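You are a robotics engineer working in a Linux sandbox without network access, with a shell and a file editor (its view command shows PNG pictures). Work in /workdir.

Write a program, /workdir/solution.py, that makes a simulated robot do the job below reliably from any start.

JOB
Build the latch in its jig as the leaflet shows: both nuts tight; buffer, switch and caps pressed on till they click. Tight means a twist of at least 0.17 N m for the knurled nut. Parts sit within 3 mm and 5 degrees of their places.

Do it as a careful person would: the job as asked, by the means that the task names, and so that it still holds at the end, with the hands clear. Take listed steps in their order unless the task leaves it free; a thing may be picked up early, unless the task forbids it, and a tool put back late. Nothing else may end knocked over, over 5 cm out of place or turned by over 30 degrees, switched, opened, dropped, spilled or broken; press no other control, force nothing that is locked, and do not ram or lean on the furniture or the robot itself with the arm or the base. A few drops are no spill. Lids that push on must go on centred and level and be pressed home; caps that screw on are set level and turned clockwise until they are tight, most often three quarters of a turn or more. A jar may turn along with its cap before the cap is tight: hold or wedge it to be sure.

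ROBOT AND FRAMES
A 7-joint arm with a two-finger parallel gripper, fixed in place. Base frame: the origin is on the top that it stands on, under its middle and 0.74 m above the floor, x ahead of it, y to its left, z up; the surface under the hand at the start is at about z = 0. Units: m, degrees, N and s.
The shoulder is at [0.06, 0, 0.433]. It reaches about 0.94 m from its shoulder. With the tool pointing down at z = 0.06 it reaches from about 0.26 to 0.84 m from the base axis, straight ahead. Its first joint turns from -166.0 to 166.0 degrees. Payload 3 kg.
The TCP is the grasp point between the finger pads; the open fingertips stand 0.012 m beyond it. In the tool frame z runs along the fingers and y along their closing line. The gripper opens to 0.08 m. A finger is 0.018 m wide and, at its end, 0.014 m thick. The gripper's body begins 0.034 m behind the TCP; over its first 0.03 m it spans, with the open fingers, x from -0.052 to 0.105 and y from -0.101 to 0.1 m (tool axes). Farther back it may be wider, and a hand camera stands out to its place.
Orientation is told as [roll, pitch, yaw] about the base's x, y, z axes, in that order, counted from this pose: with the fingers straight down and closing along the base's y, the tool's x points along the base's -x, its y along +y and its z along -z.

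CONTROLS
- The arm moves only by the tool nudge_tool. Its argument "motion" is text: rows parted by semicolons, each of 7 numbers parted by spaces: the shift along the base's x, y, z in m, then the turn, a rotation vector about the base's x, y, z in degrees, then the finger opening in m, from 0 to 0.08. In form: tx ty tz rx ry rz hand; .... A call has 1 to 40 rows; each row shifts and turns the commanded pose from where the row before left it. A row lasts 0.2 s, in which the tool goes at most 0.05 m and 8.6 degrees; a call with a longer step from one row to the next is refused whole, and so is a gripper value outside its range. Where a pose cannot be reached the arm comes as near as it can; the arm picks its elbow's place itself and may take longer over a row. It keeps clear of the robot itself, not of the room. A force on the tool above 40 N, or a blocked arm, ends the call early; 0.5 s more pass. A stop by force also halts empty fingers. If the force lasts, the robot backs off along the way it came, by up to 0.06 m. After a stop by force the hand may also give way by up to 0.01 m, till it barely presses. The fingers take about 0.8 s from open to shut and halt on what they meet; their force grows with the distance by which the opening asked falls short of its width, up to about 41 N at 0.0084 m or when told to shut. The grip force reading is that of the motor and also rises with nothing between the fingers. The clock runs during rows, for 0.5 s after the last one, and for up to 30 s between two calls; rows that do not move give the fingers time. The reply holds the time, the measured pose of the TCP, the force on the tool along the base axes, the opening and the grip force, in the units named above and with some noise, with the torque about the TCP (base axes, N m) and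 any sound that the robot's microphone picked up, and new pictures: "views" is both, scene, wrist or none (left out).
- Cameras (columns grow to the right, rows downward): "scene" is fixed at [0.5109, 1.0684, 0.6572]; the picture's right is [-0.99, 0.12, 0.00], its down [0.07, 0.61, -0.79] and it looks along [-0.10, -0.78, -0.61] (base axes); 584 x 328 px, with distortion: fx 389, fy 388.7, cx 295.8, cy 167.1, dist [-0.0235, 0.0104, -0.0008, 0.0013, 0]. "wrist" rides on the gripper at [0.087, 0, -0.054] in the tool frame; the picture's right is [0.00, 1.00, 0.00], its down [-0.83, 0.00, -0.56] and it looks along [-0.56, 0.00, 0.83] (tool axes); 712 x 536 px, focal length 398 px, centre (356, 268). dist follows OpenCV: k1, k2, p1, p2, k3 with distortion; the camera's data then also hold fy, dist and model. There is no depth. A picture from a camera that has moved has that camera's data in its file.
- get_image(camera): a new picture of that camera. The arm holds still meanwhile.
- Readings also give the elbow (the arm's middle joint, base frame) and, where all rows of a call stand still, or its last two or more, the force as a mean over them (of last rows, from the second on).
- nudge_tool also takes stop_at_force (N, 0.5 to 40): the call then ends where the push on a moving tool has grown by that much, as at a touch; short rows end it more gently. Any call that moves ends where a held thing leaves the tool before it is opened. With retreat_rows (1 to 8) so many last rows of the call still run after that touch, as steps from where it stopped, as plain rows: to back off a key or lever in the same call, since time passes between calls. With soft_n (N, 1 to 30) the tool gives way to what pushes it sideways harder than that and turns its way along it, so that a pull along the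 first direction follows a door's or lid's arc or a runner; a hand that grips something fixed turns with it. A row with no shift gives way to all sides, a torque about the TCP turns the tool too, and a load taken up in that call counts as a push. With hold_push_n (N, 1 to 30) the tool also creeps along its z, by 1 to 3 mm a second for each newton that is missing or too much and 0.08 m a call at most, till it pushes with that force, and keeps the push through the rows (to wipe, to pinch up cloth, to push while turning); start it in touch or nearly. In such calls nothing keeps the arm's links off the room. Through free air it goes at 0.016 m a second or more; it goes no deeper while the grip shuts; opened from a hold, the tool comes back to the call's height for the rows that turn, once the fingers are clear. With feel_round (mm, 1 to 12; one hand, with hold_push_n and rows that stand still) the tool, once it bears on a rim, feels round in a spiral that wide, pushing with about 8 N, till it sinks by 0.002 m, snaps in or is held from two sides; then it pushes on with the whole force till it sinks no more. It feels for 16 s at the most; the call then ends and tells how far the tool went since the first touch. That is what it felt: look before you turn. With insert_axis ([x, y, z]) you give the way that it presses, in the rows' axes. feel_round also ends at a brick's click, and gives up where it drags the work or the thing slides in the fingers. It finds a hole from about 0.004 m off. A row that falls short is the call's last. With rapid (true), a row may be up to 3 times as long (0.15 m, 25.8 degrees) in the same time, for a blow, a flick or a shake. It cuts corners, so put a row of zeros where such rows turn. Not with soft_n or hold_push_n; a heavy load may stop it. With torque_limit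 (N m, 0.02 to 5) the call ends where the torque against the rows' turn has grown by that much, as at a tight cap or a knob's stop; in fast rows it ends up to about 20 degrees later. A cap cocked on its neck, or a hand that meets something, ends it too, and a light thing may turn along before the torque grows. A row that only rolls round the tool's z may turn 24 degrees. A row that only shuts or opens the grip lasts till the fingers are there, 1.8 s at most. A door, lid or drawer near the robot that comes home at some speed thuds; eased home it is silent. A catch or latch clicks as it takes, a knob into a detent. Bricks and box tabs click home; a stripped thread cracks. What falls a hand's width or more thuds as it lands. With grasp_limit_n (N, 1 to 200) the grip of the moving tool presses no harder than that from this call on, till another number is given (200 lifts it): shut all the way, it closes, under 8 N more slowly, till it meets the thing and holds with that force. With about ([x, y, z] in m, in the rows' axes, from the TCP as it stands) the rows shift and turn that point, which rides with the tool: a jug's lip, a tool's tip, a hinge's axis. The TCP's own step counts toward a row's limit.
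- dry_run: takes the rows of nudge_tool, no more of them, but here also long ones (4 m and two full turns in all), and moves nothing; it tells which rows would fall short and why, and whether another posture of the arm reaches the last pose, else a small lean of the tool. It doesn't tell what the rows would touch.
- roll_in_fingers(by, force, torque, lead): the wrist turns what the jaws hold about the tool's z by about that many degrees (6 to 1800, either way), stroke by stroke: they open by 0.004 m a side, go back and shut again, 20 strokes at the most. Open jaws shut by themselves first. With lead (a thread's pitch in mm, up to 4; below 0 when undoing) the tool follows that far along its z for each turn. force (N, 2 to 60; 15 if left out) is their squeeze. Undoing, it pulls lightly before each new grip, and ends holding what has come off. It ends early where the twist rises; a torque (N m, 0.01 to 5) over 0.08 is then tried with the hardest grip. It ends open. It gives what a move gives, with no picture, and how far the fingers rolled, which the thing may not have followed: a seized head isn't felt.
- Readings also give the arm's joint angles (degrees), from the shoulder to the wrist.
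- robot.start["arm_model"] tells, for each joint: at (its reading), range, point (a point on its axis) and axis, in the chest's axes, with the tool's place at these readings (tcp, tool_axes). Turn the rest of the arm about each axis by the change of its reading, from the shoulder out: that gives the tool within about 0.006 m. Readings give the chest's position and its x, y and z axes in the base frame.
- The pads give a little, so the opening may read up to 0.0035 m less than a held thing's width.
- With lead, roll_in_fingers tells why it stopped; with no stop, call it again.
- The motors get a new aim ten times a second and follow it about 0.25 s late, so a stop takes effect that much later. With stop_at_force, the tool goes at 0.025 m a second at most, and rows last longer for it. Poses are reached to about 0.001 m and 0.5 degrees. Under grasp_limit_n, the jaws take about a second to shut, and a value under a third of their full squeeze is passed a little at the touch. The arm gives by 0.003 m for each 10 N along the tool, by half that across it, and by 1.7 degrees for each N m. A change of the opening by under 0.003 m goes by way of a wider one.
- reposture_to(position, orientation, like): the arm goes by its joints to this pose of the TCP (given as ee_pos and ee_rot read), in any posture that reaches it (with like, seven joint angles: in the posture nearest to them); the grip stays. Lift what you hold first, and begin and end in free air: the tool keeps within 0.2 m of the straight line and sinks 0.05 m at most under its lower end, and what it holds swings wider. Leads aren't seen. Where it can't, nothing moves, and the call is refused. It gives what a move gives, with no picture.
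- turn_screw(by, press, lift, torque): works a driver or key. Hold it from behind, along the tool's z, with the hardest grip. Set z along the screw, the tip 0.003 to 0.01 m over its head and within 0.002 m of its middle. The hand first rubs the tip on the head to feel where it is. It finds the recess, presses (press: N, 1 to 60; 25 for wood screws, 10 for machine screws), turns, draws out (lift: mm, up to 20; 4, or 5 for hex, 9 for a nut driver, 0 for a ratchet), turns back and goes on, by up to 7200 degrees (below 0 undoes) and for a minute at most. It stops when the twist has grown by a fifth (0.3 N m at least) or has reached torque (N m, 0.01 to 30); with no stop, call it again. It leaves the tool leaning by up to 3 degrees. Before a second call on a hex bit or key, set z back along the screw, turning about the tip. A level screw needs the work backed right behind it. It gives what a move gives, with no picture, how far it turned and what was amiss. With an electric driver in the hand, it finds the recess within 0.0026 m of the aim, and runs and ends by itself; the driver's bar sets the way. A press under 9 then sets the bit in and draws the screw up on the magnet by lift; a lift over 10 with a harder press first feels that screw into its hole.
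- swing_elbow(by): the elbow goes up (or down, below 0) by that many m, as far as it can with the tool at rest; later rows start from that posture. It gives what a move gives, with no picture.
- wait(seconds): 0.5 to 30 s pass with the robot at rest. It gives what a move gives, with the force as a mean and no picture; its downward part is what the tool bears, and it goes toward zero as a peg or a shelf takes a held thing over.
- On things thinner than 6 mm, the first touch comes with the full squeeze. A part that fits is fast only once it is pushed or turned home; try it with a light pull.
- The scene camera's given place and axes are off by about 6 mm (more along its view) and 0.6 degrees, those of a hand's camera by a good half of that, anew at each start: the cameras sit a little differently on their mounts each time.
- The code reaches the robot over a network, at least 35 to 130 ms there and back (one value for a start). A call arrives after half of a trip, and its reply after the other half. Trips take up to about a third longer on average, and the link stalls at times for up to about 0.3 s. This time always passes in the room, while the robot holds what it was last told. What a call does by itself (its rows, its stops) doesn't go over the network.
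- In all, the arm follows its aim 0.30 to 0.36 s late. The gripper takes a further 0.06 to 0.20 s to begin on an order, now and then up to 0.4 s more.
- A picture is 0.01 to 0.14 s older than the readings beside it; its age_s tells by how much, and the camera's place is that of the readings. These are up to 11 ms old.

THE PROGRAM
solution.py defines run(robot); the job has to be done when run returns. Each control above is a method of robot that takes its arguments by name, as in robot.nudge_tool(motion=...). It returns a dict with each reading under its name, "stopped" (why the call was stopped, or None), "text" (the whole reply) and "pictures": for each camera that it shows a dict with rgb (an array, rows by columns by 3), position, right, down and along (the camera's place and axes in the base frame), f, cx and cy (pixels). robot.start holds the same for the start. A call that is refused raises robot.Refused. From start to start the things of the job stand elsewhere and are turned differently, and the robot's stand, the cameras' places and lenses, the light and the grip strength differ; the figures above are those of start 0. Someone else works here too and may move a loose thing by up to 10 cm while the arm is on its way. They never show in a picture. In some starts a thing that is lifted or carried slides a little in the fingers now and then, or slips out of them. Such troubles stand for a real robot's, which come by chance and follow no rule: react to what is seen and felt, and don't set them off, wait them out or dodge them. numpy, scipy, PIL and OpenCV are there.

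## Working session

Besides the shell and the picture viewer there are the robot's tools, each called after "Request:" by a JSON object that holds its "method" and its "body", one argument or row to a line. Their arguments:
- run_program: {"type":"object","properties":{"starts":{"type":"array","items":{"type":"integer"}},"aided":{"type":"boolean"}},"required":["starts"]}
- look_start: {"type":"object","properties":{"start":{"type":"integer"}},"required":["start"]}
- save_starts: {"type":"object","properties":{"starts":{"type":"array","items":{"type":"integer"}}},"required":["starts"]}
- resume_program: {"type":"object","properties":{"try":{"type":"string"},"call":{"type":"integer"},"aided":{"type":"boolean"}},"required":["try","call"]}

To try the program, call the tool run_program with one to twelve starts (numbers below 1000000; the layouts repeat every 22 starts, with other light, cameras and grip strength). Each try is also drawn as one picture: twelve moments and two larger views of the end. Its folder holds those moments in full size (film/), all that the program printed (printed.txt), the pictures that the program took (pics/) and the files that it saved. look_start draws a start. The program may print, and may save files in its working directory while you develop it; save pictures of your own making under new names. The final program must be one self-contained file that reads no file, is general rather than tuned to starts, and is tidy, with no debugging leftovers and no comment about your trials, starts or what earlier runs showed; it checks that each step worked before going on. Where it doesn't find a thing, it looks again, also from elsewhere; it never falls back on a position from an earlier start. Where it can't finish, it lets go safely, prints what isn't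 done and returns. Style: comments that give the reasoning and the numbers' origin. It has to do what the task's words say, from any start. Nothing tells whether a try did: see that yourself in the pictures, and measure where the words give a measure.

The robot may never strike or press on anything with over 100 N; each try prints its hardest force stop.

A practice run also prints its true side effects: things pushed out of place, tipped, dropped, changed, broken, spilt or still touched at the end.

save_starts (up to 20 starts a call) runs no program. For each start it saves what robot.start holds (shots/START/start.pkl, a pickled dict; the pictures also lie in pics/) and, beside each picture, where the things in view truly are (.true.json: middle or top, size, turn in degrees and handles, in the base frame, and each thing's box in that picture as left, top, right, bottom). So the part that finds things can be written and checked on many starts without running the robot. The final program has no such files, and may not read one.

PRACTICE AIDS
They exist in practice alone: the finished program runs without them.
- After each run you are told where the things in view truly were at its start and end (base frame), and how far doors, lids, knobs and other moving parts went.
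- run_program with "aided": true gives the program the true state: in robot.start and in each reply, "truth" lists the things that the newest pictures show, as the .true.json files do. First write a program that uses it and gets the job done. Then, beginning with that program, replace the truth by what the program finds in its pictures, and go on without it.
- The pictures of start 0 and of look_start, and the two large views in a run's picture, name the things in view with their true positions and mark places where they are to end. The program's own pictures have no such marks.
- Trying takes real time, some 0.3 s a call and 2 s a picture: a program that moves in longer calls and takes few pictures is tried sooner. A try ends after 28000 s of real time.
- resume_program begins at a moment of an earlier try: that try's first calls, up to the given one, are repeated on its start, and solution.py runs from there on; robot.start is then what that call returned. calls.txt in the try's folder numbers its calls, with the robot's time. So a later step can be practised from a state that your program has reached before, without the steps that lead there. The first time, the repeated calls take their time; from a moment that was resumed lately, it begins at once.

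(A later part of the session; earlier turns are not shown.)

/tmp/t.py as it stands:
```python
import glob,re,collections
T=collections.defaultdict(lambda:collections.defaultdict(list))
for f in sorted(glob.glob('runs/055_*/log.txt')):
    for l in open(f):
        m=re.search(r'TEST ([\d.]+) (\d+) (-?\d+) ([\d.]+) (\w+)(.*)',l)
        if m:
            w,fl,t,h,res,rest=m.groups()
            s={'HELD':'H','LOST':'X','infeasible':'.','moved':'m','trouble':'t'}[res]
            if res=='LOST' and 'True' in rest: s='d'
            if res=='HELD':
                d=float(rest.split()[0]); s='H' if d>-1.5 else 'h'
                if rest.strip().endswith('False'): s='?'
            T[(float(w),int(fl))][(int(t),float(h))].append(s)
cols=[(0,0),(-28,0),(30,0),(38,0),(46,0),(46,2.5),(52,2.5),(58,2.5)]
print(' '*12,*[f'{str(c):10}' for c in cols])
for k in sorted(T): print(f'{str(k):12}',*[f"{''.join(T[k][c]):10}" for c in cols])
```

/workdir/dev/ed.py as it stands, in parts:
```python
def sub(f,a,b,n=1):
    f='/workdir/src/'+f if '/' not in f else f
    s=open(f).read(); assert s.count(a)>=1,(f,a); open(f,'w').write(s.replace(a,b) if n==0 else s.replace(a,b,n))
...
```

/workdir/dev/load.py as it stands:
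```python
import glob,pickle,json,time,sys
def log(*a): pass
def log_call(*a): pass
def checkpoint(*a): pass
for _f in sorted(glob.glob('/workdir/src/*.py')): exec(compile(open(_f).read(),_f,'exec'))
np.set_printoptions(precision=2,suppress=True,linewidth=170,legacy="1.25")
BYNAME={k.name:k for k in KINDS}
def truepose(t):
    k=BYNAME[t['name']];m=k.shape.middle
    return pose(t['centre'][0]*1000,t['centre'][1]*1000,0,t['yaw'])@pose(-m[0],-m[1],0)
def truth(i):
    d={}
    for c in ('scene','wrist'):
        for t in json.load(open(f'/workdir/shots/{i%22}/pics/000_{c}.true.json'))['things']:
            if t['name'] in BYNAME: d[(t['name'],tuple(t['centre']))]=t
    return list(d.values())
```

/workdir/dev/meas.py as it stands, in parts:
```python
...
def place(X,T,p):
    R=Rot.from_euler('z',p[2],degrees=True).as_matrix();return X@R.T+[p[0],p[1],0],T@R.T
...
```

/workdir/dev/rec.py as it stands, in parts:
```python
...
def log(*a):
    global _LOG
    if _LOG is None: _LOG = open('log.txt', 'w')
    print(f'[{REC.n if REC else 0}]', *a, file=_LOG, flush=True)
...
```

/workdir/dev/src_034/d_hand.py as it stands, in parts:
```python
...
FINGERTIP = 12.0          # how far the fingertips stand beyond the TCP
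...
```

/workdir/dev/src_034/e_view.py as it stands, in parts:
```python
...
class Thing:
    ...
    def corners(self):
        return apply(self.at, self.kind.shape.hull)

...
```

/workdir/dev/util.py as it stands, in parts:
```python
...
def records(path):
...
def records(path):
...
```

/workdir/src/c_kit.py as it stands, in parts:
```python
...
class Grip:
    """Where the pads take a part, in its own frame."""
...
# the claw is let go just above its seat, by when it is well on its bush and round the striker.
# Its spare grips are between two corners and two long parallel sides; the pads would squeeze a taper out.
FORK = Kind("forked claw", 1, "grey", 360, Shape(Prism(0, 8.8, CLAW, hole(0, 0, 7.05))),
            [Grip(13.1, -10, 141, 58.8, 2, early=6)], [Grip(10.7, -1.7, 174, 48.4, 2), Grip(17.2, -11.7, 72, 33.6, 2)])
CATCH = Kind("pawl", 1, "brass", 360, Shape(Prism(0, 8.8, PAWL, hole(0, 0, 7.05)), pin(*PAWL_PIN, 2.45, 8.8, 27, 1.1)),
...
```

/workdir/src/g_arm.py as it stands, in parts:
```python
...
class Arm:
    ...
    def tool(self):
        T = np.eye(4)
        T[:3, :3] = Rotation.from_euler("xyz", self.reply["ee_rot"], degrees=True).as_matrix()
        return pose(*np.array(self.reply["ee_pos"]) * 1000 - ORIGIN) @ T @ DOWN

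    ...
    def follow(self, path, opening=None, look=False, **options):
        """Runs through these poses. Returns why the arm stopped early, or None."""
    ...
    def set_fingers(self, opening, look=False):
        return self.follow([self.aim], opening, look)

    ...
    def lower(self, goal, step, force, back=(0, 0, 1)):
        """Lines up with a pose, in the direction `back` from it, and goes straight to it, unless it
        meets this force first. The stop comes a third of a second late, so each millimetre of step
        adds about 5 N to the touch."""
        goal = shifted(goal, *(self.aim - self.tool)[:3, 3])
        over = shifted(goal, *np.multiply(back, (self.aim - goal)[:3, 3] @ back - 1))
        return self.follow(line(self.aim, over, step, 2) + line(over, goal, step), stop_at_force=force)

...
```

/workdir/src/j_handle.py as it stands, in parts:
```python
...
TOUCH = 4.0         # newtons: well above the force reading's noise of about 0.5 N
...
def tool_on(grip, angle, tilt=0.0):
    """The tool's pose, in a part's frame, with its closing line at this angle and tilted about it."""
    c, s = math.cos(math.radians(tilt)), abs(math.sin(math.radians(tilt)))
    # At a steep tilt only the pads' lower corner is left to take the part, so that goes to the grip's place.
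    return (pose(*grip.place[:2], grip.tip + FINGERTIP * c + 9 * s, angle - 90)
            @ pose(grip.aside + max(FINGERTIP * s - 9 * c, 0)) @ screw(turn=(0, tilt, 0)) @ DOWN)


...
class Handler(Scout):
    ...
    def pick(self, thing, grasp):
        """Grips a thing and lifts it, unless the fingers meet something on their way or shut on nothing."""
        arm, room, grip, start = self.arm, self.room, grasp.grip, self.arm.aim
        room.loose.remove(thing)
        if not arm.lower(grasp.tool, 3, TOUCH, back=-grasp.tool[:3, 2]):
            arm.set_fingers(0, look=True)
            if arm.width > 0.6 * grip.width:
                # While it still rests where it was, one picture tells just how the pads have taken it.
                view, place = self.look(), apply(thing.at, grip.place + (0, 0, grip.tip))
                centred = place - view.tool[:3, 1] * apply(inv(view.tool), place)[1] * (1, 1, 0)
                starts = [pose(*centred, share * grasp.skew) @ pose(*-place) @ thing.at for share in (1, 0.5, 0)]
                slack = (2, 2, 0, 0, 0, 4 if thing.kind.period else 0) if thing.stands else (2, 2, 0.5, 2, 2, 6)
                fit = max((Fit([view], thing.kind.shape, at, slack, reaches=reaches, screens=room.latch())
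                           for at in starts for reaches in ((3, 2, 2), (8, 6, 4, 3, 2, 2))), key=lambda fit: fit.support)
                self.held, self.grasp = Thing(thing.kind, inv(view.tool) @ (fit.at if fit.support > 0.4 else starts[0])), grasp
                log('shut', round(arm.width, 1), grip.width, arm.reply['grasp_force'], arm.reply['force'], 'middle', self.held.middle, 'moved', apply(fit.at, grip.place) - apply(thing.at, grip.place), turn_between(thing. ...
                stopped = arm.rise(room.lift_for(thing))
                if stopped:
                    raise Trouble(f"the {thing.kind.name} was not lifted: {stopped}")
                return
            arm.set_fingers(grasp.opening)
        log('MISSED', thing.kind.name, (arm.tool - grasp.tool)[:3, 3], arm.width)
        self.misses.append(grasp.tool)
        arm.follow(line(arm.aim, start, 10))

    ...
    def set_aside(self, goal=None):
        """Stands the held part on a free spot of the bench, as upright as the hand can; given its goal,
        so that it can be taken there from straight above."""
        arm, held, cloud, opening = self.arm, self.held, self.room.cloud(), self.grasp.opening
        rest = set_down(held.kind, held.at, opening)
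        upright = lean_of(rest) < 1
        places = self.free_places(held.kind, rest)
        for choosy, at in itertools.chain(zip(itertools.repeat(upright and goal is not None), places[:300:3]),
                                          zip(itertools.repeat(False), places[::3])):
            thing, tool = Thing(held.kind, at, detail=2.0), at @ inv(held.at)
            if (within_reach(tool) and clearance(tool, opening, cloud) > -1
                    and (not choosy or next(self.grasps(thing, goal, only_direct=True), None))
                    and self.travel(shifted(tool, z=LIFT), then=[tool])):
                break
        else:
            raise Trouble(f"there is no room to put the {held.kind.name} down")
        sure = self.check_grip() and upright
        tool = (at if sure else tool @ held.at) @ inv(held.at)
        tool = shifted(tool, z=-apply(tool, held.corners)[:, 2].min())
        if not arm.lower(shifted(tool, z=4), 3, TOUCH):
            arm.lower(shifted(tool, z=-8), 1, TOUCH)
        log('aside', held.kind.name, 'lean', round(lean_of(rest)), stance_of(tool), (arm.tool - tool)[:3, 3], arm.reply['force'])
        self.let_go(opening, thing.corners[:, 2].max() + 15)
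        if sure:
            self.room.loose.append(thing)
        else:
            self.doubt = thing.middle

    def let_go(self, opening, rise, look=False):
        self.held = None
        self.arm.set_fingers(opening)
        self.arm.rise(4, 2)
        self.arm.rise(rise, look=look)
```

Request:
{"method": "run_program", "body": {
  "starts": [0,35,57]
}}

```text
start 0: the program ran to its end; ended at 1244 s after 745 calls; force stops 1, the hardest at 40 N; side effects: none; picture: runs/055_start0/film.png
truly, at the start (base frame, m): back plate middle [0.457, 0.548, 0.019], turned -99.0 degrees; forked claw middle [0.63, 0.275, 0.005], turned 109.0 degrees; pawl middle [0.362, 0.32, 0.014], turned 72.0 degrees; flanged bush middle [0.711, 0.427, 0.01], turned 153.0 degrees; coil spring middle [0.399, 0.403, 0.004], turned 165.0 degrees; spacer sleeve middle [0.346, 0.387, 0.01], turned 52.0 degrees; flanged bush middle [0.495, 0.191, 0.01], turned -69.0 degrees; coil spring middle [0.255, 0.319, 0.004], turned 179.0 degrees; spacer sleeve middle [0.654, 0.429, 0.01], turned 69.0 degrees; cover plate middle [0.259, 0.149, 0.01], turned -121.0 degrees; release lever middle [0.263, -0.15, 0.011], turned 120.0 degrees; rubber buffer middle [0.607, 0.53, 0.008], turned 52.0 degrees; sensor switch middle [0.405, 0.137, 0.008], turned -166.0 degrees; knurled nut middle [0.442, 0.086, 0.008], turned -173.0 degrees; push cap middle [0.559, 0.445, 0.007], turned -55.0 degrees; knurled nut middle [0.388, 0.001, 0.008], turned -128.0 degrees
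truly, at the end (base frame, m): back plate middle [0.457, 0.548, 0.019], turned -99.0 degrees; forked claw middle [0.268, 0.433, 0.005], turned 106.0 degrees; pawl middle [0.362, 0.32, 0.014], turned 72.0 degrees; flanged bush middle [0.711, 0.427, 0.01], turned 153.0 degrees; coil spring middle [0.399, 0.403, 0.004], turned 165.0 degrees; spacer sleeve middle [0.346, 0.387, 0.01], turned 52.0 degrees; flanged bush middle [0.495, 0.191, 0.01], turned -69.0 degrees; coil spring middle [0.255, 0.319, 0.004], turned 179.0 degrees; spacer sleeve middle [0.654, 0.429, 0.01], turned 69.0 degrees; cover plate middle [0.259, 0.149, 0.01], turned -121.0 degrees; release lever middle [0.263, -0.15, 0.011], turned 120.0 degrees; rubber buffer middle [0.607, 0.53, 0.008], turned 52.0 degrees; sensor switch middle [0.405, 0.137, 0.008], turned -166.0 degrees; knurled nut middle [0.442, 0.086, 0.008], turned -173.0 degrees; push cap middle [0.559, 0.445, 0.007], turned -55.0 degrees; knurled nut middle [0.388, 0.001, 0.008], turned -128.0 degrees

start 35: the program ran to its end; ended at 1204 s after 728 calls; force stops 1, the hardest at 40 N; side effects: none; picture: runs/055_start35/film.png
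truly, at the start (base frame, m): back plate middle [0.248, 0.321, 0.019], turned 152.0 degrees; forked claw middle [0.649, 0.124, 0.005], turned -162.0 degrees; pawl middle [0.866, 0.231, 0.014], turned -27.0 degrees; flanged bush middle [0.337, 0.133, 0.01], turned -35.0 degrees; coil spring middle [0.472, 0.327, 0.004], turned -75.0 degrees; spacer sleeve middle [0.137, 0.22, 0.01], turned -154.0 degrees; flanged bush middle [0.296, 0.168, 0.01], turned -90.0 degrees; coil spring middle [0.572, 0.319, 0.004], turned -40.0 degrees; spacer sleeve middle [0.389, 0.053, 0.01], turned -7.0 degrees; cover plate middle [0.697, 0.267, 0.01], turned -17.0 degrees; release lever middle [0.855, 0.144, 0.011], turned -94.0 degrees; sensor switch middle [0.365, 0.337, 0.008], turned -55.0 degrees; knurled nut middle [0.816, 0.065, 0.008], turned 157.0 degrees; push cap middle [0.743, 0.1, 0.007], turned 34.0 degrees; knurled nut middle [0.534, 0.042, 0.008], turned -32.0 degrees; push cap middle [0.296, 0.112, 0.007], turned 50.0 degrees
truly, at the end (base frame, m): forked claw middle [0.532, 0.118, 0.005], turned 69.0 degrees; pawl middle [0.866, 0.231, 0.014], turned -27.0 degrees; flanged bush middle [0.337, 0.133, 0.01], turned -35.0 degrees; coil spring middle [0.472, 0.327, 0.004], turned -75.0 degrees; spacer sleeve middle [0.137, 0.22, 0.01], turned -154.0 degrees; coil spring middle [0.572, 0.319, 0.004], turned -40.0 degrees; spacer sleeve middle [0.389, 0.053, 0.01], turned -7.0 degrees; cover plate middle [0.697, 0.267, 0.01], turned -17.0 degrees; release lever middle [0.855, 0.144, 0.011], turned -94.0 degrees; sensor switch middle [0.365, 0.337, 0.008], turned -55.0 degrees; knurled nut middle [0.816, 0.065, 0.008], turned 157.0 degrees; push cap middle [0.743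, 0.1, 0.007], turned 34.0 degrees; knurled nut middle [0.534, 0.042, 0.008], turned -32.0 degrees; push cap middle [0.296, 0.112, 0.007], turned 50.0 degrees; leaflet middle [0.479, 0.549, 0.133], turned 7.0 degrees

start 57: the program ran to its end; ended at 1282 s after 725 calls; force stops 0; side effects: none; picture: runs/055_start57/film.png
truly, at the start (base frame, m): back plate middle [0.248, 0.321, 0.019], turned 152.0 degrees; forked claw middle [0.649, 0.124, 0.005], turned -162.0 degrees; pawl middle [0.866, 0.231, 0.014], turned -27.0 degrees; flanged bush middle [0.337, 0.133, 0.01], turned -35.0 degrees; coil spring middle [0.472, 0.327, 0.004], turned -75.0 degrees; spacer sleeve middle [0.137, 0.22, 0.01], turned -154.0 degrees; flanged bush middle [0.296, 0.168, 0.01], turned -90.0 degrees; coil spring middle [0.572, 0.319, 0.004], turned -40.0 degrees; spacer sleeve middle [0.389, 0.053, 0.01], turned -7.0 degrees; cover plate middle [0.697, 0.267, 0.01], turned -17.0 degrees; release lever middle [0.855, 0.144, 0.011], turned -94.0 degrees; rubber buffer middle [0.287, 0.214, 0.008], turned 102.0 degrees; sensor switch middle [0.365, 0.337, 0.008], turned -55.0 degrees; knurled nut middle [0.816, 0.065, 0.008], turned 157.0 degrees; push cap middle [0.743, 0.1, 0.007], turned 34.0 degrees; knurled nut middle [0.534, 0.042, 0.008], turned -32.0 degrees
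truly, at the end (base frame, m): back plate middle [0.248, 0.321, 0.019], turned 152.0 degrees; forked claw middle [0.505, 0.116, 0.005], turned -136.0 degrees; pawl middle [0.866, 0.231, 0.014], turned -27.0 degrees; flanged bush middle [0.337, 0.133, 0.01], turned -35.0 degrees; spacer sleeve middle [0.137, 0.22, 0.01], turned -154.0 degrees; flanged bush middle [0.296, 0.168, 0.01], turned -90.0 degrees; spacer sleeve middle [0.389, 0.053, 0.01], turned -7.0 degrees; cover plate middle [0.697, 0.267, 0.01], turned -17.0 degrees; release lever middle [0.855, 0.144, 0.011], turned -94.0 degrees; rubber buffer middle [0.287, 0.214, 0.008], turned 102.0 degrees; knurled nut middle [0.816, 0.065, 0.008], turned 157.0 degrees; push cap middle [0.743, 0.1, 0.007], turned 34.0 degrees; knurled nut middle [0.534, 0.042, 0.008], turned -32.0 degrees; push cap middle [0.296, 0.112, 0.007], turned 50.0 degrees; leaflet middle [0.479, 0.549, 0.133], turned 7.0 degrees
```

```bash
cd /workdir; sed -i 's/054_/055_/' /tmp/t.py; python3 /tmp/t.py; grep -HE "trouble|CRASH|40 N|LOST" runs/055_*/log.txt | cut -c1-200 | head -30; grep -h -B3 -A3 "40 N" runs/055_*/log.txt | cut -c1-200
```

```text
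             (0, 0)     (-28, 0)   (30, 0)    (38, 0)    (46, 0)    (46, 2.5)  (52, 2.5)  (58, 2.5) 
(33.6, 0)    ...                              HHH        HHH        tHHHHH     HHHHHHHHH            
(33.6, 180)  ...                              HHH        HHH        HtHHHHH    HHHHHHHHH            
(48.4, 0)    HHH                              HHH        HH.        HHHH..     HHHHHH...            
(48.4, 180)  HHH                              HHH        HHH        HHHHHX     HHHHHHHHH            
(58.8, 0)    HHH                              HHH        HHH        HHHHXH     HHHHHHHHH            
(58.8, 180)  HHH                              HHH        HHH        HHHHHH     HHHHHXXHX            
runs/055_start0/log.txt:[195] TEST 33.6 180 46 2.5 trouble a part slipped out of the fingers
runs/055_start0/log.txt:[281]    stopped: stopped in row 1: the force on the tool passed its limit at 40 N (the readings are from after the stop); the commanded pose is now the measured one
runs/055_start0/log.txt:[671] TEST 33.6 0 46 2.5 trouble a part slipped out of the fingers
runs/055_start35/log.txt:[494] TEST 58.8 180 52 2.5 LOST False
runs/055_start35/log.txt:[621]    stopped: stopped in row 1: the force on the tool passed its limit at 40 N (the readings are from after the stop); the commanded pose is now the measured one
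runs/055_start57/log.txt:[170] TEST 58.8 180 52 2.5 LOST False
runs/055_start57/log.txt:[226] TEST 58.8 180 52 2.5 LOST False
runs/055_start57/log.txt:[321] TEST 48.4 180 46 2.5 LOST False
runs/055_start57/log.txt:[541] TEST 58.8 0 46 2.5 LOST False
[275] shut 58.7 58.8 41.3 [0.6, 0.6, 0.2] middle [ 0.84 -2.18  9.75] moved [-0.17  1.3   0.  ] [ 0.   -0.   -0.21] 0.72
[278]   grip 58.7 [0. 0. 0.] moved [ 0.18  0.05 -0.19] [0.19 0.3  0.16] 0.88
[280] aside forked claw lean 0 [475.73  64.68  13.97 157.98  -0.17   0.36] [ 0.94 -0.82  0.53] [-0.5, 0.5, -0.2]
[281]    stopped: stopped in row 1: the force on the tool passed its limit at 40 N (the readings are from after the stop); the commanded pose is now the measured one
[285] approach forked claw False False [482.61  65.24  14.    10.24   0.     0.  ] 48.4 56.4 [52.9, 34.7, 8.3, 134.8, -23.6, 11.7, 7.4]
[285]   seen forked claw [ 0.87 -1.18 -0.  ] [-0.   -0.    0.56] 0.83
[287] approach forked claw True False [481.88  65.09  14.    10.95  -0.     0.  ] 48.4 56.4 [56.1, 42.9, 4.5, 130.8, -25.4, 7.0, 8.7]
--
[615] shut 58.9 58.8 31.2 [0.5, -0.5, 0.2] middle [ 1.62 -2.07  9.88] moved [-0.6   0.26  0.  ] [-0.   -0.   -0.17] 0.81
[618]   grip 58.9 [ 0.   -0.25  0.9 ] moved [ 0.13  0.22 -0.24] [ 0.21  0.54 -0.17] 0.91
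[620] aside forked claw lean 0 [484.11  13.77  14.05 -74.44  -0.41  -0.49] [0.31 0.35 0.25] [-0.5, 0.7, -0.1]
[621]    stopped: stopped in row 1: the force on the tool passed its limit at 40 N (the readings are from after the stop); the commanded pose is now the measured one
[625] approach forked claw False False [476.29  14.18  14.   -42.09   0.     0.  ] 48.4 56.4 [24.2, 33.9, -6.3, 136.5, 19.9, 10.0, 27.3]
[625]   seen forked claw [-0.07  0.16 -0.  ] [0.   0.   0.58] 0.75
[627] approach forked claw True False [476.24  14.19  14.   -41.52   0.     0.  ] 48.4 56.4 [21.1, 42.5, -3.1, 132.0, 20.7, 5.8, 25.6]
```

```bash
cd /workdir && for r in 055_start35 055_start57; do echo == $r; grep -E "TEST|MISSED|\] shut|lift|examined|heard|  seen" runs/$r/log.txt | grep -B3 -A1 -E "LOST" | cut -c1-170; done; cat > /tmp/a.py <<'E'
exec(open('/workdir/dev/util.py').read())
for run,rng in (('055_start0',range(279,284)),('055_start35',range(619,624))):
  R=records(run)
  for i in rng:
    n,kw,r=R[i]
    if isinstance(r,dict): print(i,n,{k:(v if k!='motion' else (v.count(';')+1,v[-36:])) for k,v in kw.items()},r.get('time'),r.get('ee_pos'),r.get('force'),r.get('wrist_torque'),r.get('grip_width'),r.get('grasp_force'),(r.get('stopped') or '')[:40])
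E
OMP_NUM_THREADS=1 python3 /tmp/a.py
```

```text
== 055_start35
[488]   seen forked claw [-0.78 -0.12 -0.  ] [-0.   -0.   -0.13] 0.84
[490]   seen forked claw [ 0.47  0.27 -0.  ] [ 0.    0.   -0.18] 0.9
[493] MISSED forked claw [ 1.61  0.64 -0.28] 66.60000000000001
[494] TEST 58.8 180 52 2.5 LOST False
[501] examined forked claw [531. 119.   4.] 3 (array([502.68, 144.53,   4.4 ]), 0, 0.75, True)
== 055_start57
[163]   seen forked claw [-1.13  0.7  -0.  ] [-0.   -0.   -0.28] 0.84
[166]   seen forked claw [ 0.4  -0.33 -0.  ] [ 0.   -0.   -0.46] 0.86
[169] MISSED forked claw [ 0.46 -0.83  0.22] 66.9
[170] TEST 58.8 180 52 2.5 LOST False
[176] examined forked claw [533. 119.   4.] 3 (array([510.53, 132.87,   4.4 ]), 0, 0.76, True)
--
[219]   seen forked claw [-0.76  0.02 -0.  ] [-0.   -0.   -0.17] 0.85
[222]   seen forked claw [ 0.22  0.12 -0.  ] [ 0.    0.   -0.27] 0.85
[225] MISSED forked claw [0.81 0.54 0.92] 67.10000000000001
[226] TEST 58.8 180 52 2.5 LOST False
[232] examined forked claw [464.  95.   4.] 3 (array([442.77, 110.55,   4.4 ]), 0, 0.78, True)
--
[315]   seen forked claw [-1.28 -0.18 -0.  ] [ 0.    0.   -0.01] 0.92
[317]   seen forked claw [ 0.58 -0.03  0.  ] [ 0.    0.   -0.12] 0.87
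[320] MISSED forked claw [-3.28  1.08  0.59] 55.9
[321] TEST 48.4 180 46 2.5 LOST False
[327] examined forked claw [474.  99.   4.] 3 (array([486.14, 115.56,   4.4 ]), 0, 0.78, True)
--
[535]   seen forked claw [-0.92 -0.61 -0.  ] [ 0.   -0.   -0.09] 0.88
[537]   seen forked claw [ 0.03 -0.04 -0.  ] [-0.    0.   -0.25] 0.89
[540] MISSED forked claw [-3.58 -0.66  1.49] 66.5
[541] TEST 58.8 0 46 2.5 LOST False
[547] examined forked claw [528. 117.   4.] 3 (array([550.64, 120.12,   4.4 ]), 0, 0.73, True)
279 nudge_tool {'motion': (10, ' 0.000000 0.000000 0.000000 0.000000'), 'views': 'none', 'stop_at_force': 4.0} 485.5 [0.2626, 0.4306, 0.0186] [0.1, -0.7, -0.3] [0.0, -0.04, -0.02] 0.0587 41.0 
280 nudge_tool {'motion': (14, ' 0.000000 0.000000 0.000000 0.000000'), 'views': 'none', 'stop_at_force': 4.0} 487.8 [0.2644, 0.4292, 0.0149] [-0.5, 0.5, -0.2] [0.02, 0.0, -0.05] 0.0587 41.3 stopped in row 8: the force on the tool 
281 nudge_tool {'motion': (1, ' 0.000000 0.000000 0.000000 0.066800'), 'views': 'none'} 488.6 [0.2643, 0.4289, 0.0148] [0.3, 0.3, 0.2] [-0.04, -0.02, 0.01] 0.0597 0.0 stopped in row 1: the force on the tool 
282 nudge_tool {'motion': (2, ' 0.000000 0.000000 0.000000 0.066800'), 'views': 'none'} 489.7 [0.2639, 0.429, 0.0192] [-0.7, -0.3, 0.6] [0.01, -0.04, 0.0] 0.0668 0.0 
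283 nudge_tool {'motion': (3, ' 0.000000 0.000000 0.000000 0.066800'), 'views': 'none'} 491.0 [0.264, 0.4288, 0.0422] [0.4, -0.4, 0.6] [0.0, -0.02, 0.02] 0.0668 0.2 
619 nudge_tool {'motion': (10, ' 0.000000 0.000000 0.000000 0.000000'), 'views': 'none', 'stop_at_force': 4.0} 1034.8 [0.5314, 0.1141, 0.0173] [0.2, 1.2, -0.8] [0.03, -0.02, 0.04] 0.0589 31.0 
620 nudge_tool {'motion': (12, ' 0.000000 0.000000 0.000000 0.000000'), 'views': 'none', 'stop_at_force': 4.0} 1036.5 [0.5305, 0.1156, 0.0147] [-0.5, 0.7, -0.1] [-0.02, 0.03, 0.0] 0.0589 31.1 stopped in row 6: the force on the tool 
621 nudge_tool {'motion': (1, ' 0.000000 0.000000 0.000000 0.066800'), 'views': 'none'} 1037.3 [0.5303, 0.1153, 0.0152] [-1.1, 1.4, 0.2] [-0.04, 0.0, 0.0] 0.0612 0.1 stopped in row 1: the force on the tool 
622 nudge_tool {'motion': (2, ' 0.000000 0.000000 0.000000 0.066800'), 'views': 'none'} 1038.5 [0.5296, 0.1145, 0.0198] [-0.1, 0.4, 0.3] [0.03, 0.01, 0.01] 0.0673 0.0 
623 nudge_tool {'motion': (3, ' 0.000000 0.000000 0.000000 0.066800'), 'views': 'none'} 1039.8 [0.5302, 0.1152, 0.0432] [0.2, 0.0, 0.2] [0.01, 0.02, 0.01] 0.0673 0.1 
```

```bash
cd /workdir && cat > /tmp/a.py <<'E'
exec(open('/workdir/dev/util.py').read())
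for run,ends in (('055_start35',(493,)),('055_start57',(169,225,320,540)),('054_start35',(315,356))):
  R=records(run)
  for e in ends:
    print(run,e)
    for i in range(e-3,e+1):
      n,kw,r=R[i]
      if isinstance(r,dict) and 'ee_pos' in r:
        d=np.array([[float(x) for x in row.split()] for row in kw['motion'].split(';')]).sum(0)[:3]*1000
        print('  ',i,d,np.array(r['ee_pos'])*1000,r.get('force'),r.get('grip_width'),r['joint angles'],(r.get('stopped') or '')[:40])
E
OMP_NUM_THREADS=1 python3 /tmp/a.py; sed -n 279,282p runs/055_start0/calls.txt; cp solution.py /tmp/sol_grips.py; cat > solution.py <<'E'
def run(robot):
    r=robot.start; print(r['time'],r['grip_width'],r['ee_pos'])
    r=robot.nudge_tool(motion="0 0 0 0 0 0 0.0668")
    print(r['grip_width'],r['force'],r['stopped'])
E
```

```text
055_start35 493
   490 [-34.    14.   -28.72] [549.5 112.6  31.1] [-0.1, 0.6, 0.3] 0.0666 [4.5, 61.2, 0.3, 87.8, 21.8, 80.1, 13.9] 
   491 [-13.     7.   -11.72] [538.2 120.2  20.2] [0.6, 0.1, 0.1] 0.0666 [5.1, 61.4, 0.7, 89.9, 22.3, 77.8, 13.7] 
   492 [0. 0. 0.] [537.9 120.   18.9] [0.0, 0.4, -0.2] 0.0 [5.1, 61.6, 0.7, 89.7, 22.3, 77.8, 13.7] 
   493 [0. 0. 0.] [537.9 119.9  19.1] [0.6, -0.2, -0.7] 0.0666 [5.1, 61.5, 0.7, 89.8, 22.2, 77.8, 13.7] 
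055_start57 169
   166 [-2. -1.  1.] [554.6 114.8  31.3] [0.3, 0.2, -0.8] 0.0669 [4.0, 62.6, 2.1, 84.9, 17.5, 81.8, 14.4] 
   167 [-15.     4.   -11.92] [539.7 118.3  20.2] [0.2, 0.3, -0.3] 0.0669 [4.2, 62.1, 2.4, 88.3, 18.2, 78.8, 14.0] 
   168 [0. 0. 0.] [539.5 118.2  19.7] [0.7, 0.0, -0.2] 0.0001 [4.2, 62.2, 2.4, 88.2, 18.2, 78.8, 14.0] 
   169 [0. 0. 0.] [539.6 118.2  19.6] [-0.3, 0.6, -0.4] 0.0669 [4.2, 62.2, 2.4, 88.2, 18.2, 78.8, 14.0] 
055_start57 225
   222 [ 2.  0. -2.] [485.2  95.4  31.3] [-0.2, -0.4, -0.5] 0.0666 [8.6, 55.4, -0.6, 100.6, 11.7, 75.7, 5.5] 
   223 [-15.     2.   -11.92] [470.4  97.8  20.3] [-0.6, 0.6, 0.7] 0.0666 [8.8, 55.5, -0.3, 103.1, 12.3, 73.0, 5.5] 
   224 [0. 0. 0.] [470.6  97.7  20.4] [0.0, 0.1, 0.4] 0.0 [8.8, 55.5, -0.3, 103.1, 12.3, 73.0, 5.4] 
   225 [0. 0. 0.] [470.6  97.7  20.3] [0.1, -0.1, -0.6] 0.0671 [8.8, 55.5, -0.3, 103.1, 12.3, 73.0, 5.4] 
055_start57 320
   317 [-35.   -12.   -31.85] [484.3  98.5  32.7] [0.6, 0.4, -0.1] 0.0563 [22.3, 52.3, -7.7, 105.7, 3.1, 68.3, -6.9] 
   318 [-13.    -2.   -12.99] [468.3  97.5  20.6] [0.3, -0.2, 0.0] 0.0563 [22.5, 52.5, -7.4, 108.2, 3.3, 65.5, -6.7] 
   319 [0. 0. 0.] [468.4  97.3  20.3] [-0.1, 0.3, 0.1] 0.0 [22.5, 52.6, -7.4, 108.2, 3.3, 65.5, -6.7] 
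   320 [0. 0. 0.] [468.5  97.3  20.3] [0.1, -0.9, 0.6] 0.0559 [22.5, 52.6, -7.4, 108.2, 3.3, 65.5, -6.7] 
055_start57 540
   537 [-27.   -22.   -30.85] [542.  123.4  33.3] [-0.6, 0.2, 0.4] 0.0673 [25.4, 58.2, -6.7, 92.3, -7.9, 74.0, -13.4] 
   538 [-12.    -8.   -13.59] [527.6 114.6  21.2] [-0.4, -0.4, -0.2] 0.0673 [25.1, 58.0, -6.8, 95.5, -7.9, 71.1, -12.9] 
   539 [0. 0. 0.] [526.8 115.   21.2] [-1.1, 0.3, -0.4] 0.0001 [25.1, 57.9, -6.7, 95.7, -7.9, 71.0, -12.8] 
   540 [0. 0. 0.] [526.8 115.1  21.2] [0.4, -0.4, 0.8] 0.0665 [25.1, 57.9, -6.7, 95.7, -7.9, 71.0, -12.8] 
054_start35 315
   312 [-34.     8.   -32.85] [548.1 114.5  32.4] [0.1, 0.4, -0.5] 0.0561 [8.1, 58.6, 0.1, 90.9, 14.1, 75.5, 9.8] 
   313 [-14.     1.   -12.69] [532.2 115.9  19.4] [0.0, 0.4, 0.3] 0.0561 [8.4, 58.5, 0.3, 93.9, 14.5, 72.5, 9.3] 
   314 [0. 0. 0.] [532.6 115.   22. ] [-0.7, -0.5, 7.7] 0.0153 [8.2, 58.2, 0.3, 94.1, 14.6, 72.7, 9.4] 
   315 [0. 0. 0.] [533.  115.4  23.5] [0.2, 2.4, 6.1] 0.0567 [8.4, 58.1, 0.2, 94.0, 14.5, 73.0, 9.9] 
054_start35 356
   353 [-29.    22.   -27.72] [566.4  69.3  30.3] [0.5, 0.7, -0.4] 0.0561 [-6.3, 61.1, 5.3, 89.0, 22.4, 76.7, 19.4] 
   354 [-14.     8.   -10.92] [552.   77.9  20.5] [0.1, 1.0, -0.3] 0.0561 [-5.9, 60.7, 5.7, 92.1, 23.0, 74.0, 18.8] 
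   355 [0. 0. 0.] [552.7  77.4  23.3] [0.3, -0.2, 7.2] 0.0001 [-6.0, 60.4, 5.7, 92.3, 23.0, 74.2, 18.8] 
   356 [0. 0. 0.] [552.7  77.3  23.4] [0.1, -0.4, 0.5] 0.0562 [-6.0, 60.4, 5.7, 92.2, 23.0, 74.2, 18.9] 
279 485.5 s nudge_tool
280 487.8 s nudge_tool
281 488.6 s nudge_tool
282 489.7 s nudge_tool
```

Request:
{"method": "resume_program", "body": {
  "try": "055_start0",
  "call": 280
}}

```text
start 0: the program ran to its end; ended at 489 s after 1 calls; force stops 1, the hardest at 40 N; side effects: none; picture: runs/056_start0/film.png
truly, at the start (base frame, m): back plate middle [0.457, 0.548, 0.019], turned -99.0 degrees; forked claw middle [0.63, 0.275, 0.005], turned 109.0 degrees; pawl middle [0.362, 0.32, 0.014], turned 72.0 degrees; flanged bush middle [0.711, 0.427, 0.01], turned 153.0 degrees; coil spring middle [0.399, 0.403, 0.004], turned 165.0 degrees; spacer sleeve middle [0.346, 0.387, 0.01], turned 52.0 degrees; flanged bush middle [0.495, 0.191, 0.01], turned -69.0 degrees; coil spring middle [0.255, 0.319, 0.004], turned 179.0 degrees; spacer sleeve middle [0.654, 0.429, 0.01], turned 69.0 degrees; cover plate middle [0.259, 0.149, 0.01], turned -121.0 degrees; release lever middle [0.263, -0.15, 0.011], turned 120.0 degrees; rubber buffer middle [0.607, 0.53, 0.008], turned 52.0 degrees; sensor switch middle [0.405, 0.137, 0.008], turned -166.0 degrees; knurled nut middle [0.442, 0.086, 0.008], turned -173.0 degrees; push cap middle [0.559, 0.445, 0.007], turned -55.0 degrees; knurled nut middle [0.388, 0.001, 0.008], turned -128.0 degrees
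truly, at the end (base frame, m): back plate middle [0.457, 0.548, 0.019], turned -99.0 degrees; forked claw middle [0.263, 0.431, 0.005], turned -8.0 degrees; pawl middle [0.362, 0.32, 0.014], turned 72.0 degrees; flanged bush middle [0.711, 0.427, 0.01], turned 153.0 degrees; coil spring middle [0.399, 0.403, 0.004], turned 165.0 degrees; spacer sleeve middle [0.346, 0.387, 0.01], turned 52.0 degrees; flanged bush middle [0.495, 0.191, 0.01], turned -69.0 degrees; coil spring middle [0.255, 0.319, 0.004], turned 179.0 degrees; spacer sleeve middle [0.654, 0.429, 0.01], turned 69.0 degrees; cover plate middle [0.259, 0.149, 0.01], turned -121.0 degrees; release lever middle [0.263, -0.15, 0.011], turned 120.0 degrees; rubber buffer middle [0.607, 0.53, 0.008], turned 52.0 degrees; sensor switch middle [0.405, 0.137, 0.008], turned -166.0 degrees; knurled nut middle [0.442, 0.086, 0.008], turned -173.0 degrees; push cap middle [0.559, 0.445, 0.007], turned -55.0 degrees; knurled nut middle [0.388, 0.001, 0.008], turned -128.0 degrees
487.8 0.0586 [0.2643, 0.4293, 0.0148]
0.0606 [0.5, 0.1, -0.3] stopped in row 1: the force on the tool passed its limit at 40 N (the readings are from after the stop); the commanded pose is now the measured one
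```

```bash
cd /workdir && cat > solution.py <<'E'
def run(robot):
    r=robot.start; print(r['time'],r['grip_width'],r['ee_pos'])
    r=robot.nudge_tool(motion="0 0 0 0 0 0 0.0626")
    print(r['grip_width'],r['force'],r['stopped'])
E
```

```text
(no output)
```

Request:
{"method": "resume_program", "body": {
  "try": "055_start0",
  "call": 280
}}

```text
start 0: the program ran to its end; ended at 489 s after 1 calls; force stops 1, the hardest at 40 N; side effects: none; picture: runs/057_start0/film.png
truly, at the start (base frame, m): back plate middle [0.457, 0.548, 0.019], turned -99.0 degrees; forked claw middle [0.63, 0.275, 0.005], turned 109.0 degrees; pawl middle [0.362, 0.32, 0.014], turned 72.0 degrees; flanged bush middle [0.711, 0.427, 0.01], turned 153.0 degrees; coil spring middle [0.399, 0.403, 0.004], turned 165.0 degrees; spacer sleeve middle [0.346, 0.387, 0.01], turned 52.0 degrees; flanged bush middle [0.495, 0.191, 0.01], turned -69.0 degrees; coil spring middle [0.255, 0.319, 0.004], turned 179.0 degrees; spacer sleeve middle [0.654, 0.429, 0.01], turned 69.0 degrees; cover plate middle [0.259, 0.149, 0.01], turned -121.0 degrees; release lever middle [0.263, -0.15, 0.011], turned 120.0 degrees; rubber buffer middle [0.607, 0.53, 0.008], turned 52.0 degrees; sensor switch middle [0.405, 0.137, 0.008], turned -166.0 degrees; knurled nut middle [0.442, 0.086, 0.008], turned -173.0 degrees; push cap middle [0.559, 0.445, 0.007], turned -55.0 degrees; knurled nut middle [0.388, 0.001, 0.008], turned -128.0 degrees
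truly, at the end (base frame, m): back plate middle [0.457, 0.548, 0.019], turned -99.0 degrees; forked claw middle [0.263, 0.431, 0.005], turned -8.0 degrees; pawl middle [0.362, 0.32, 0.014], turned 72.0 degrees; flanged bush middle [0.711, 0.427, 0.01], turned 153.0 degrees; coil spring middle [0.399, 0.403, 0.004], turned 165.0 degrees; spacer sleeve middle [0.346, 0.387, 0.01], turned 52.0 degrees; flanged bush middle [0.495, 0.191, 0.01], turned -69.0 degrees; coil spring middle [0.255, 0.319, 0.004], turned 179.0 degrees; spacer sleeve middle [0.654, 0.429, 0.01], turned 69.0 degrees; cover plate middle [0.259, 0.149, 0.01], turned -121.0 degrees; release lever middle [0.263, -0.15, 0.011], turned 120.0 degrees; rubber buffer middle [0.607, 0.53, 0.008], turned 52.0 degrees; sensor switch middle [0.405, 0.137, 0.008], turned -166.0 degrees; knurled nut middle [0.442, 0.086, 0.008], turned -173.0 degrees; push cap middle [0.559, 0.445, 0.007], turned -55.0 degrees; knurled nut middle [0.388, 0.001, 0.008], turned -128.0 degrees
487.8 0.0586 [0.2643, 0.4293, 0.0148]
0.0606 [0.5, 0.1, -0.3] stopped in row 1: the force on the tool passed its limit at 40 N (the readings are from after the stop); the commanded pose is now the measured one
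```

```bash
cd /workdir && cat > solution.py <<'E'
def run(robot):
    r=robot.start; print(r['time'],r['grip_width'],r['ee_pos'])
    r=robot.nudge_tool(motion="0 0 0 0 0 0 0.0565")
    print(r['grip_width'],r['grasp_force'],r['force'],r['stopped'])
    r=robot.nudge_tool(motion="0 0 0 0 0 0 0.0668")
    print(r['grip_width'],r['grasp_force'],r['force'],r['stopped'])
E
```

```text
(no output)
```

Request:
{"method": "resume_program", "body": {
  "try": "055_start0",
  "call": 280
}}

```text
start 0: the program ran to its end; ended at 490 s after 2 calls; force stops 0; side effects: none; picture: runs/058_start0/film.png
truly, at the start (base frame, m): back plate middle [0.457, 0.548, 0.019], turned -99.0 degrees; forked claw middle [0.63, 0.275, 0.005], turned 109.0 degrees; pawl middle [0.362, 0.32, 0.014], turned 72.0 degrees; flanged bush middle [0.711, 0.427, 0.01], turned 153.0 degrees; coil spring middle [0.399, 0.403, 0.004], turned 165.0 degrees; spacer sleeve middle [0.346, 0.387, 0.01], turned 52.0 degrees; flanged bush middle [0.495, 0.191, 0.01], turned -69.0 degrees; coil spring middle [0.255, 0.319, 0.004], turned 179.0 degrees; spacer sleeve middle [0.654, 0.429, 0.01], turned 69.0 degrees; cover plate middle [0.259, 0.149, 0.01], turned -121.0 degrees; release lever middle [0.263, -0.15, 0.011], turned 120.0 degrees; rubber buffer middle [0.607, 0.53, 0.008], turned 52.0 degrees; sensor switch middle [0.405, 0.137, 0.008], turned -166.0 degrees; knurled nut middle [0.442, 0.086, 0.008], turned -173.0 degrees; push cap middle [0.559, 0.445, 0.007], turned -55.0 degrees; knurled nut middle [0.388, 0.001, 0.008], turned -128.0 degrees
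truly, at the end (base frame, m): back plate middle [0.457, 0.548, 0.019], turned -99.0 degrees; forked claw middle [0.263, 0.431, 0.005], turned -8.0 degrees; pawl middle [0.362, 0.32, 0.014], turned 72.0 degrees; flanged bush middle [0.711, 0.427, 0.01], turned 153.0 degrees; coil spring middle [0.399, 0.403, 0.004], turned 165.0 degrees; spacer sleeve middle [0.346, 0.387, 0.01], turned 52.0 degrees; flanged bush middle [0.495, 0.191, 0.01], turned -69.0 degrees; coil spring middle [0.255, 0.319, 0.004], turned 179.0 degrees; spacer sleeve middle [0.654, 0.429, 0.01], turned 69.0 degrees; cover plate middle [0.259, 0.149, 0.01], turned -121.0 degrees; release lever middle [0.263, -0.15, 0.011], turned 120.0 degrees; rubber buffer middle [0.607, 0.53, 0.008], turned 52.0 degrees; sensor switch middle [0.405, 0.137, 0.008], turned -166.0 degrees; knurled nut middle [0.442, 0.086, 0.008], turned -173.0 degrees; push cap middle [0.559, 0.445, 0.007], turned -55.0 degrees; knurled nut middle [0.388, 0.001, 0.008], turned -128.0 degrees
487.8 0.0586 [0.2643, 0.4293, 0.0148]
0.0591 14.1 [0.8, -0.1, -0.1] None
0.067 0.0 [0.2, 0.0, -0.1] None
```

```bash
cd /workdir && python3 - <<'E'
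exec(open('/workdir/dev/ed.py').read())
sub('c_kit.py',"[Grip(13.1, -10, 141, 58.8, 2, early=6)], [Grip(10.7, -1.7, 174, 48.4, 2), Grip(17.2, -11.7, 72, 33.6, 2)])","[Grip(13.4, -9.6, 141, 58.8, 2, early=6)], [Grip(17.2, -11.7, 72, 33.6, 2), Grip(10.7, -1.7, 174, 48.4, 2)])")
sub('c_kit.py',"between two corners and two long parallel sides;","between two long parallel sides and between two corners;")
sub('j_handle.py',"""    # At a steep tilt only the pads' lower corner is left to take the part, so that goes to the grip's place.
""","""    # At a steep tilt only the pads' lower corner is left to take the part. It goes a millimetre past the
    # grip's place, so that the squeeze pushes the part into the pads rather than out of them.
""")
sub('j_handle.py',"max(FINGERTIP * s - 9 * c, 0)","max(FINGERTIP * s - 9 * c - 1, 0)")
sub('j_handle.py',"""        if not arm.lower(grasp.tool, 3, TOUCH, back=-grasp.tool[:3, 2]):
            arm.set_fingers(0, look=True)
""","""        blocked = arm.lower(grasp.tool, 3, TOUCH, back=-grasp.tool[:3, 2])
        log('  at grasp', (arm.tool - grasp.tool)[:3, 3], blocked)
        # The arm may end up to 3 mm from its aim, which is too much where the pads have only a corner to take.
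        if not blocked and np.abs(arm.tool - grasp.tool)[:3, 3].max() > 1.5:
            blocked = arm.follow([grasp.tool] * 3, stop_at_force=TOUCH)
            log('  corrected', (arm.tool - grasp.tool)[:3, 3], blocked)
        if not blocked:
            arm.set_fingers(0, look=True)
""")
sub('j_handle.py',"""        self.let_go(opening, thing.corners[:, 2].max() + 15)
""","""        if arm.width > 30:
            arm.set_fingers(arm.width - 2)      # let go from the full squeeze, a wide part may jolt the hand
        self.let_go(opening, thing.corners[:, 2].max() + 15)
""")
E
./build.sh dev/rec.py dev/main_mech.py
```

```text
2304 solution.py
```

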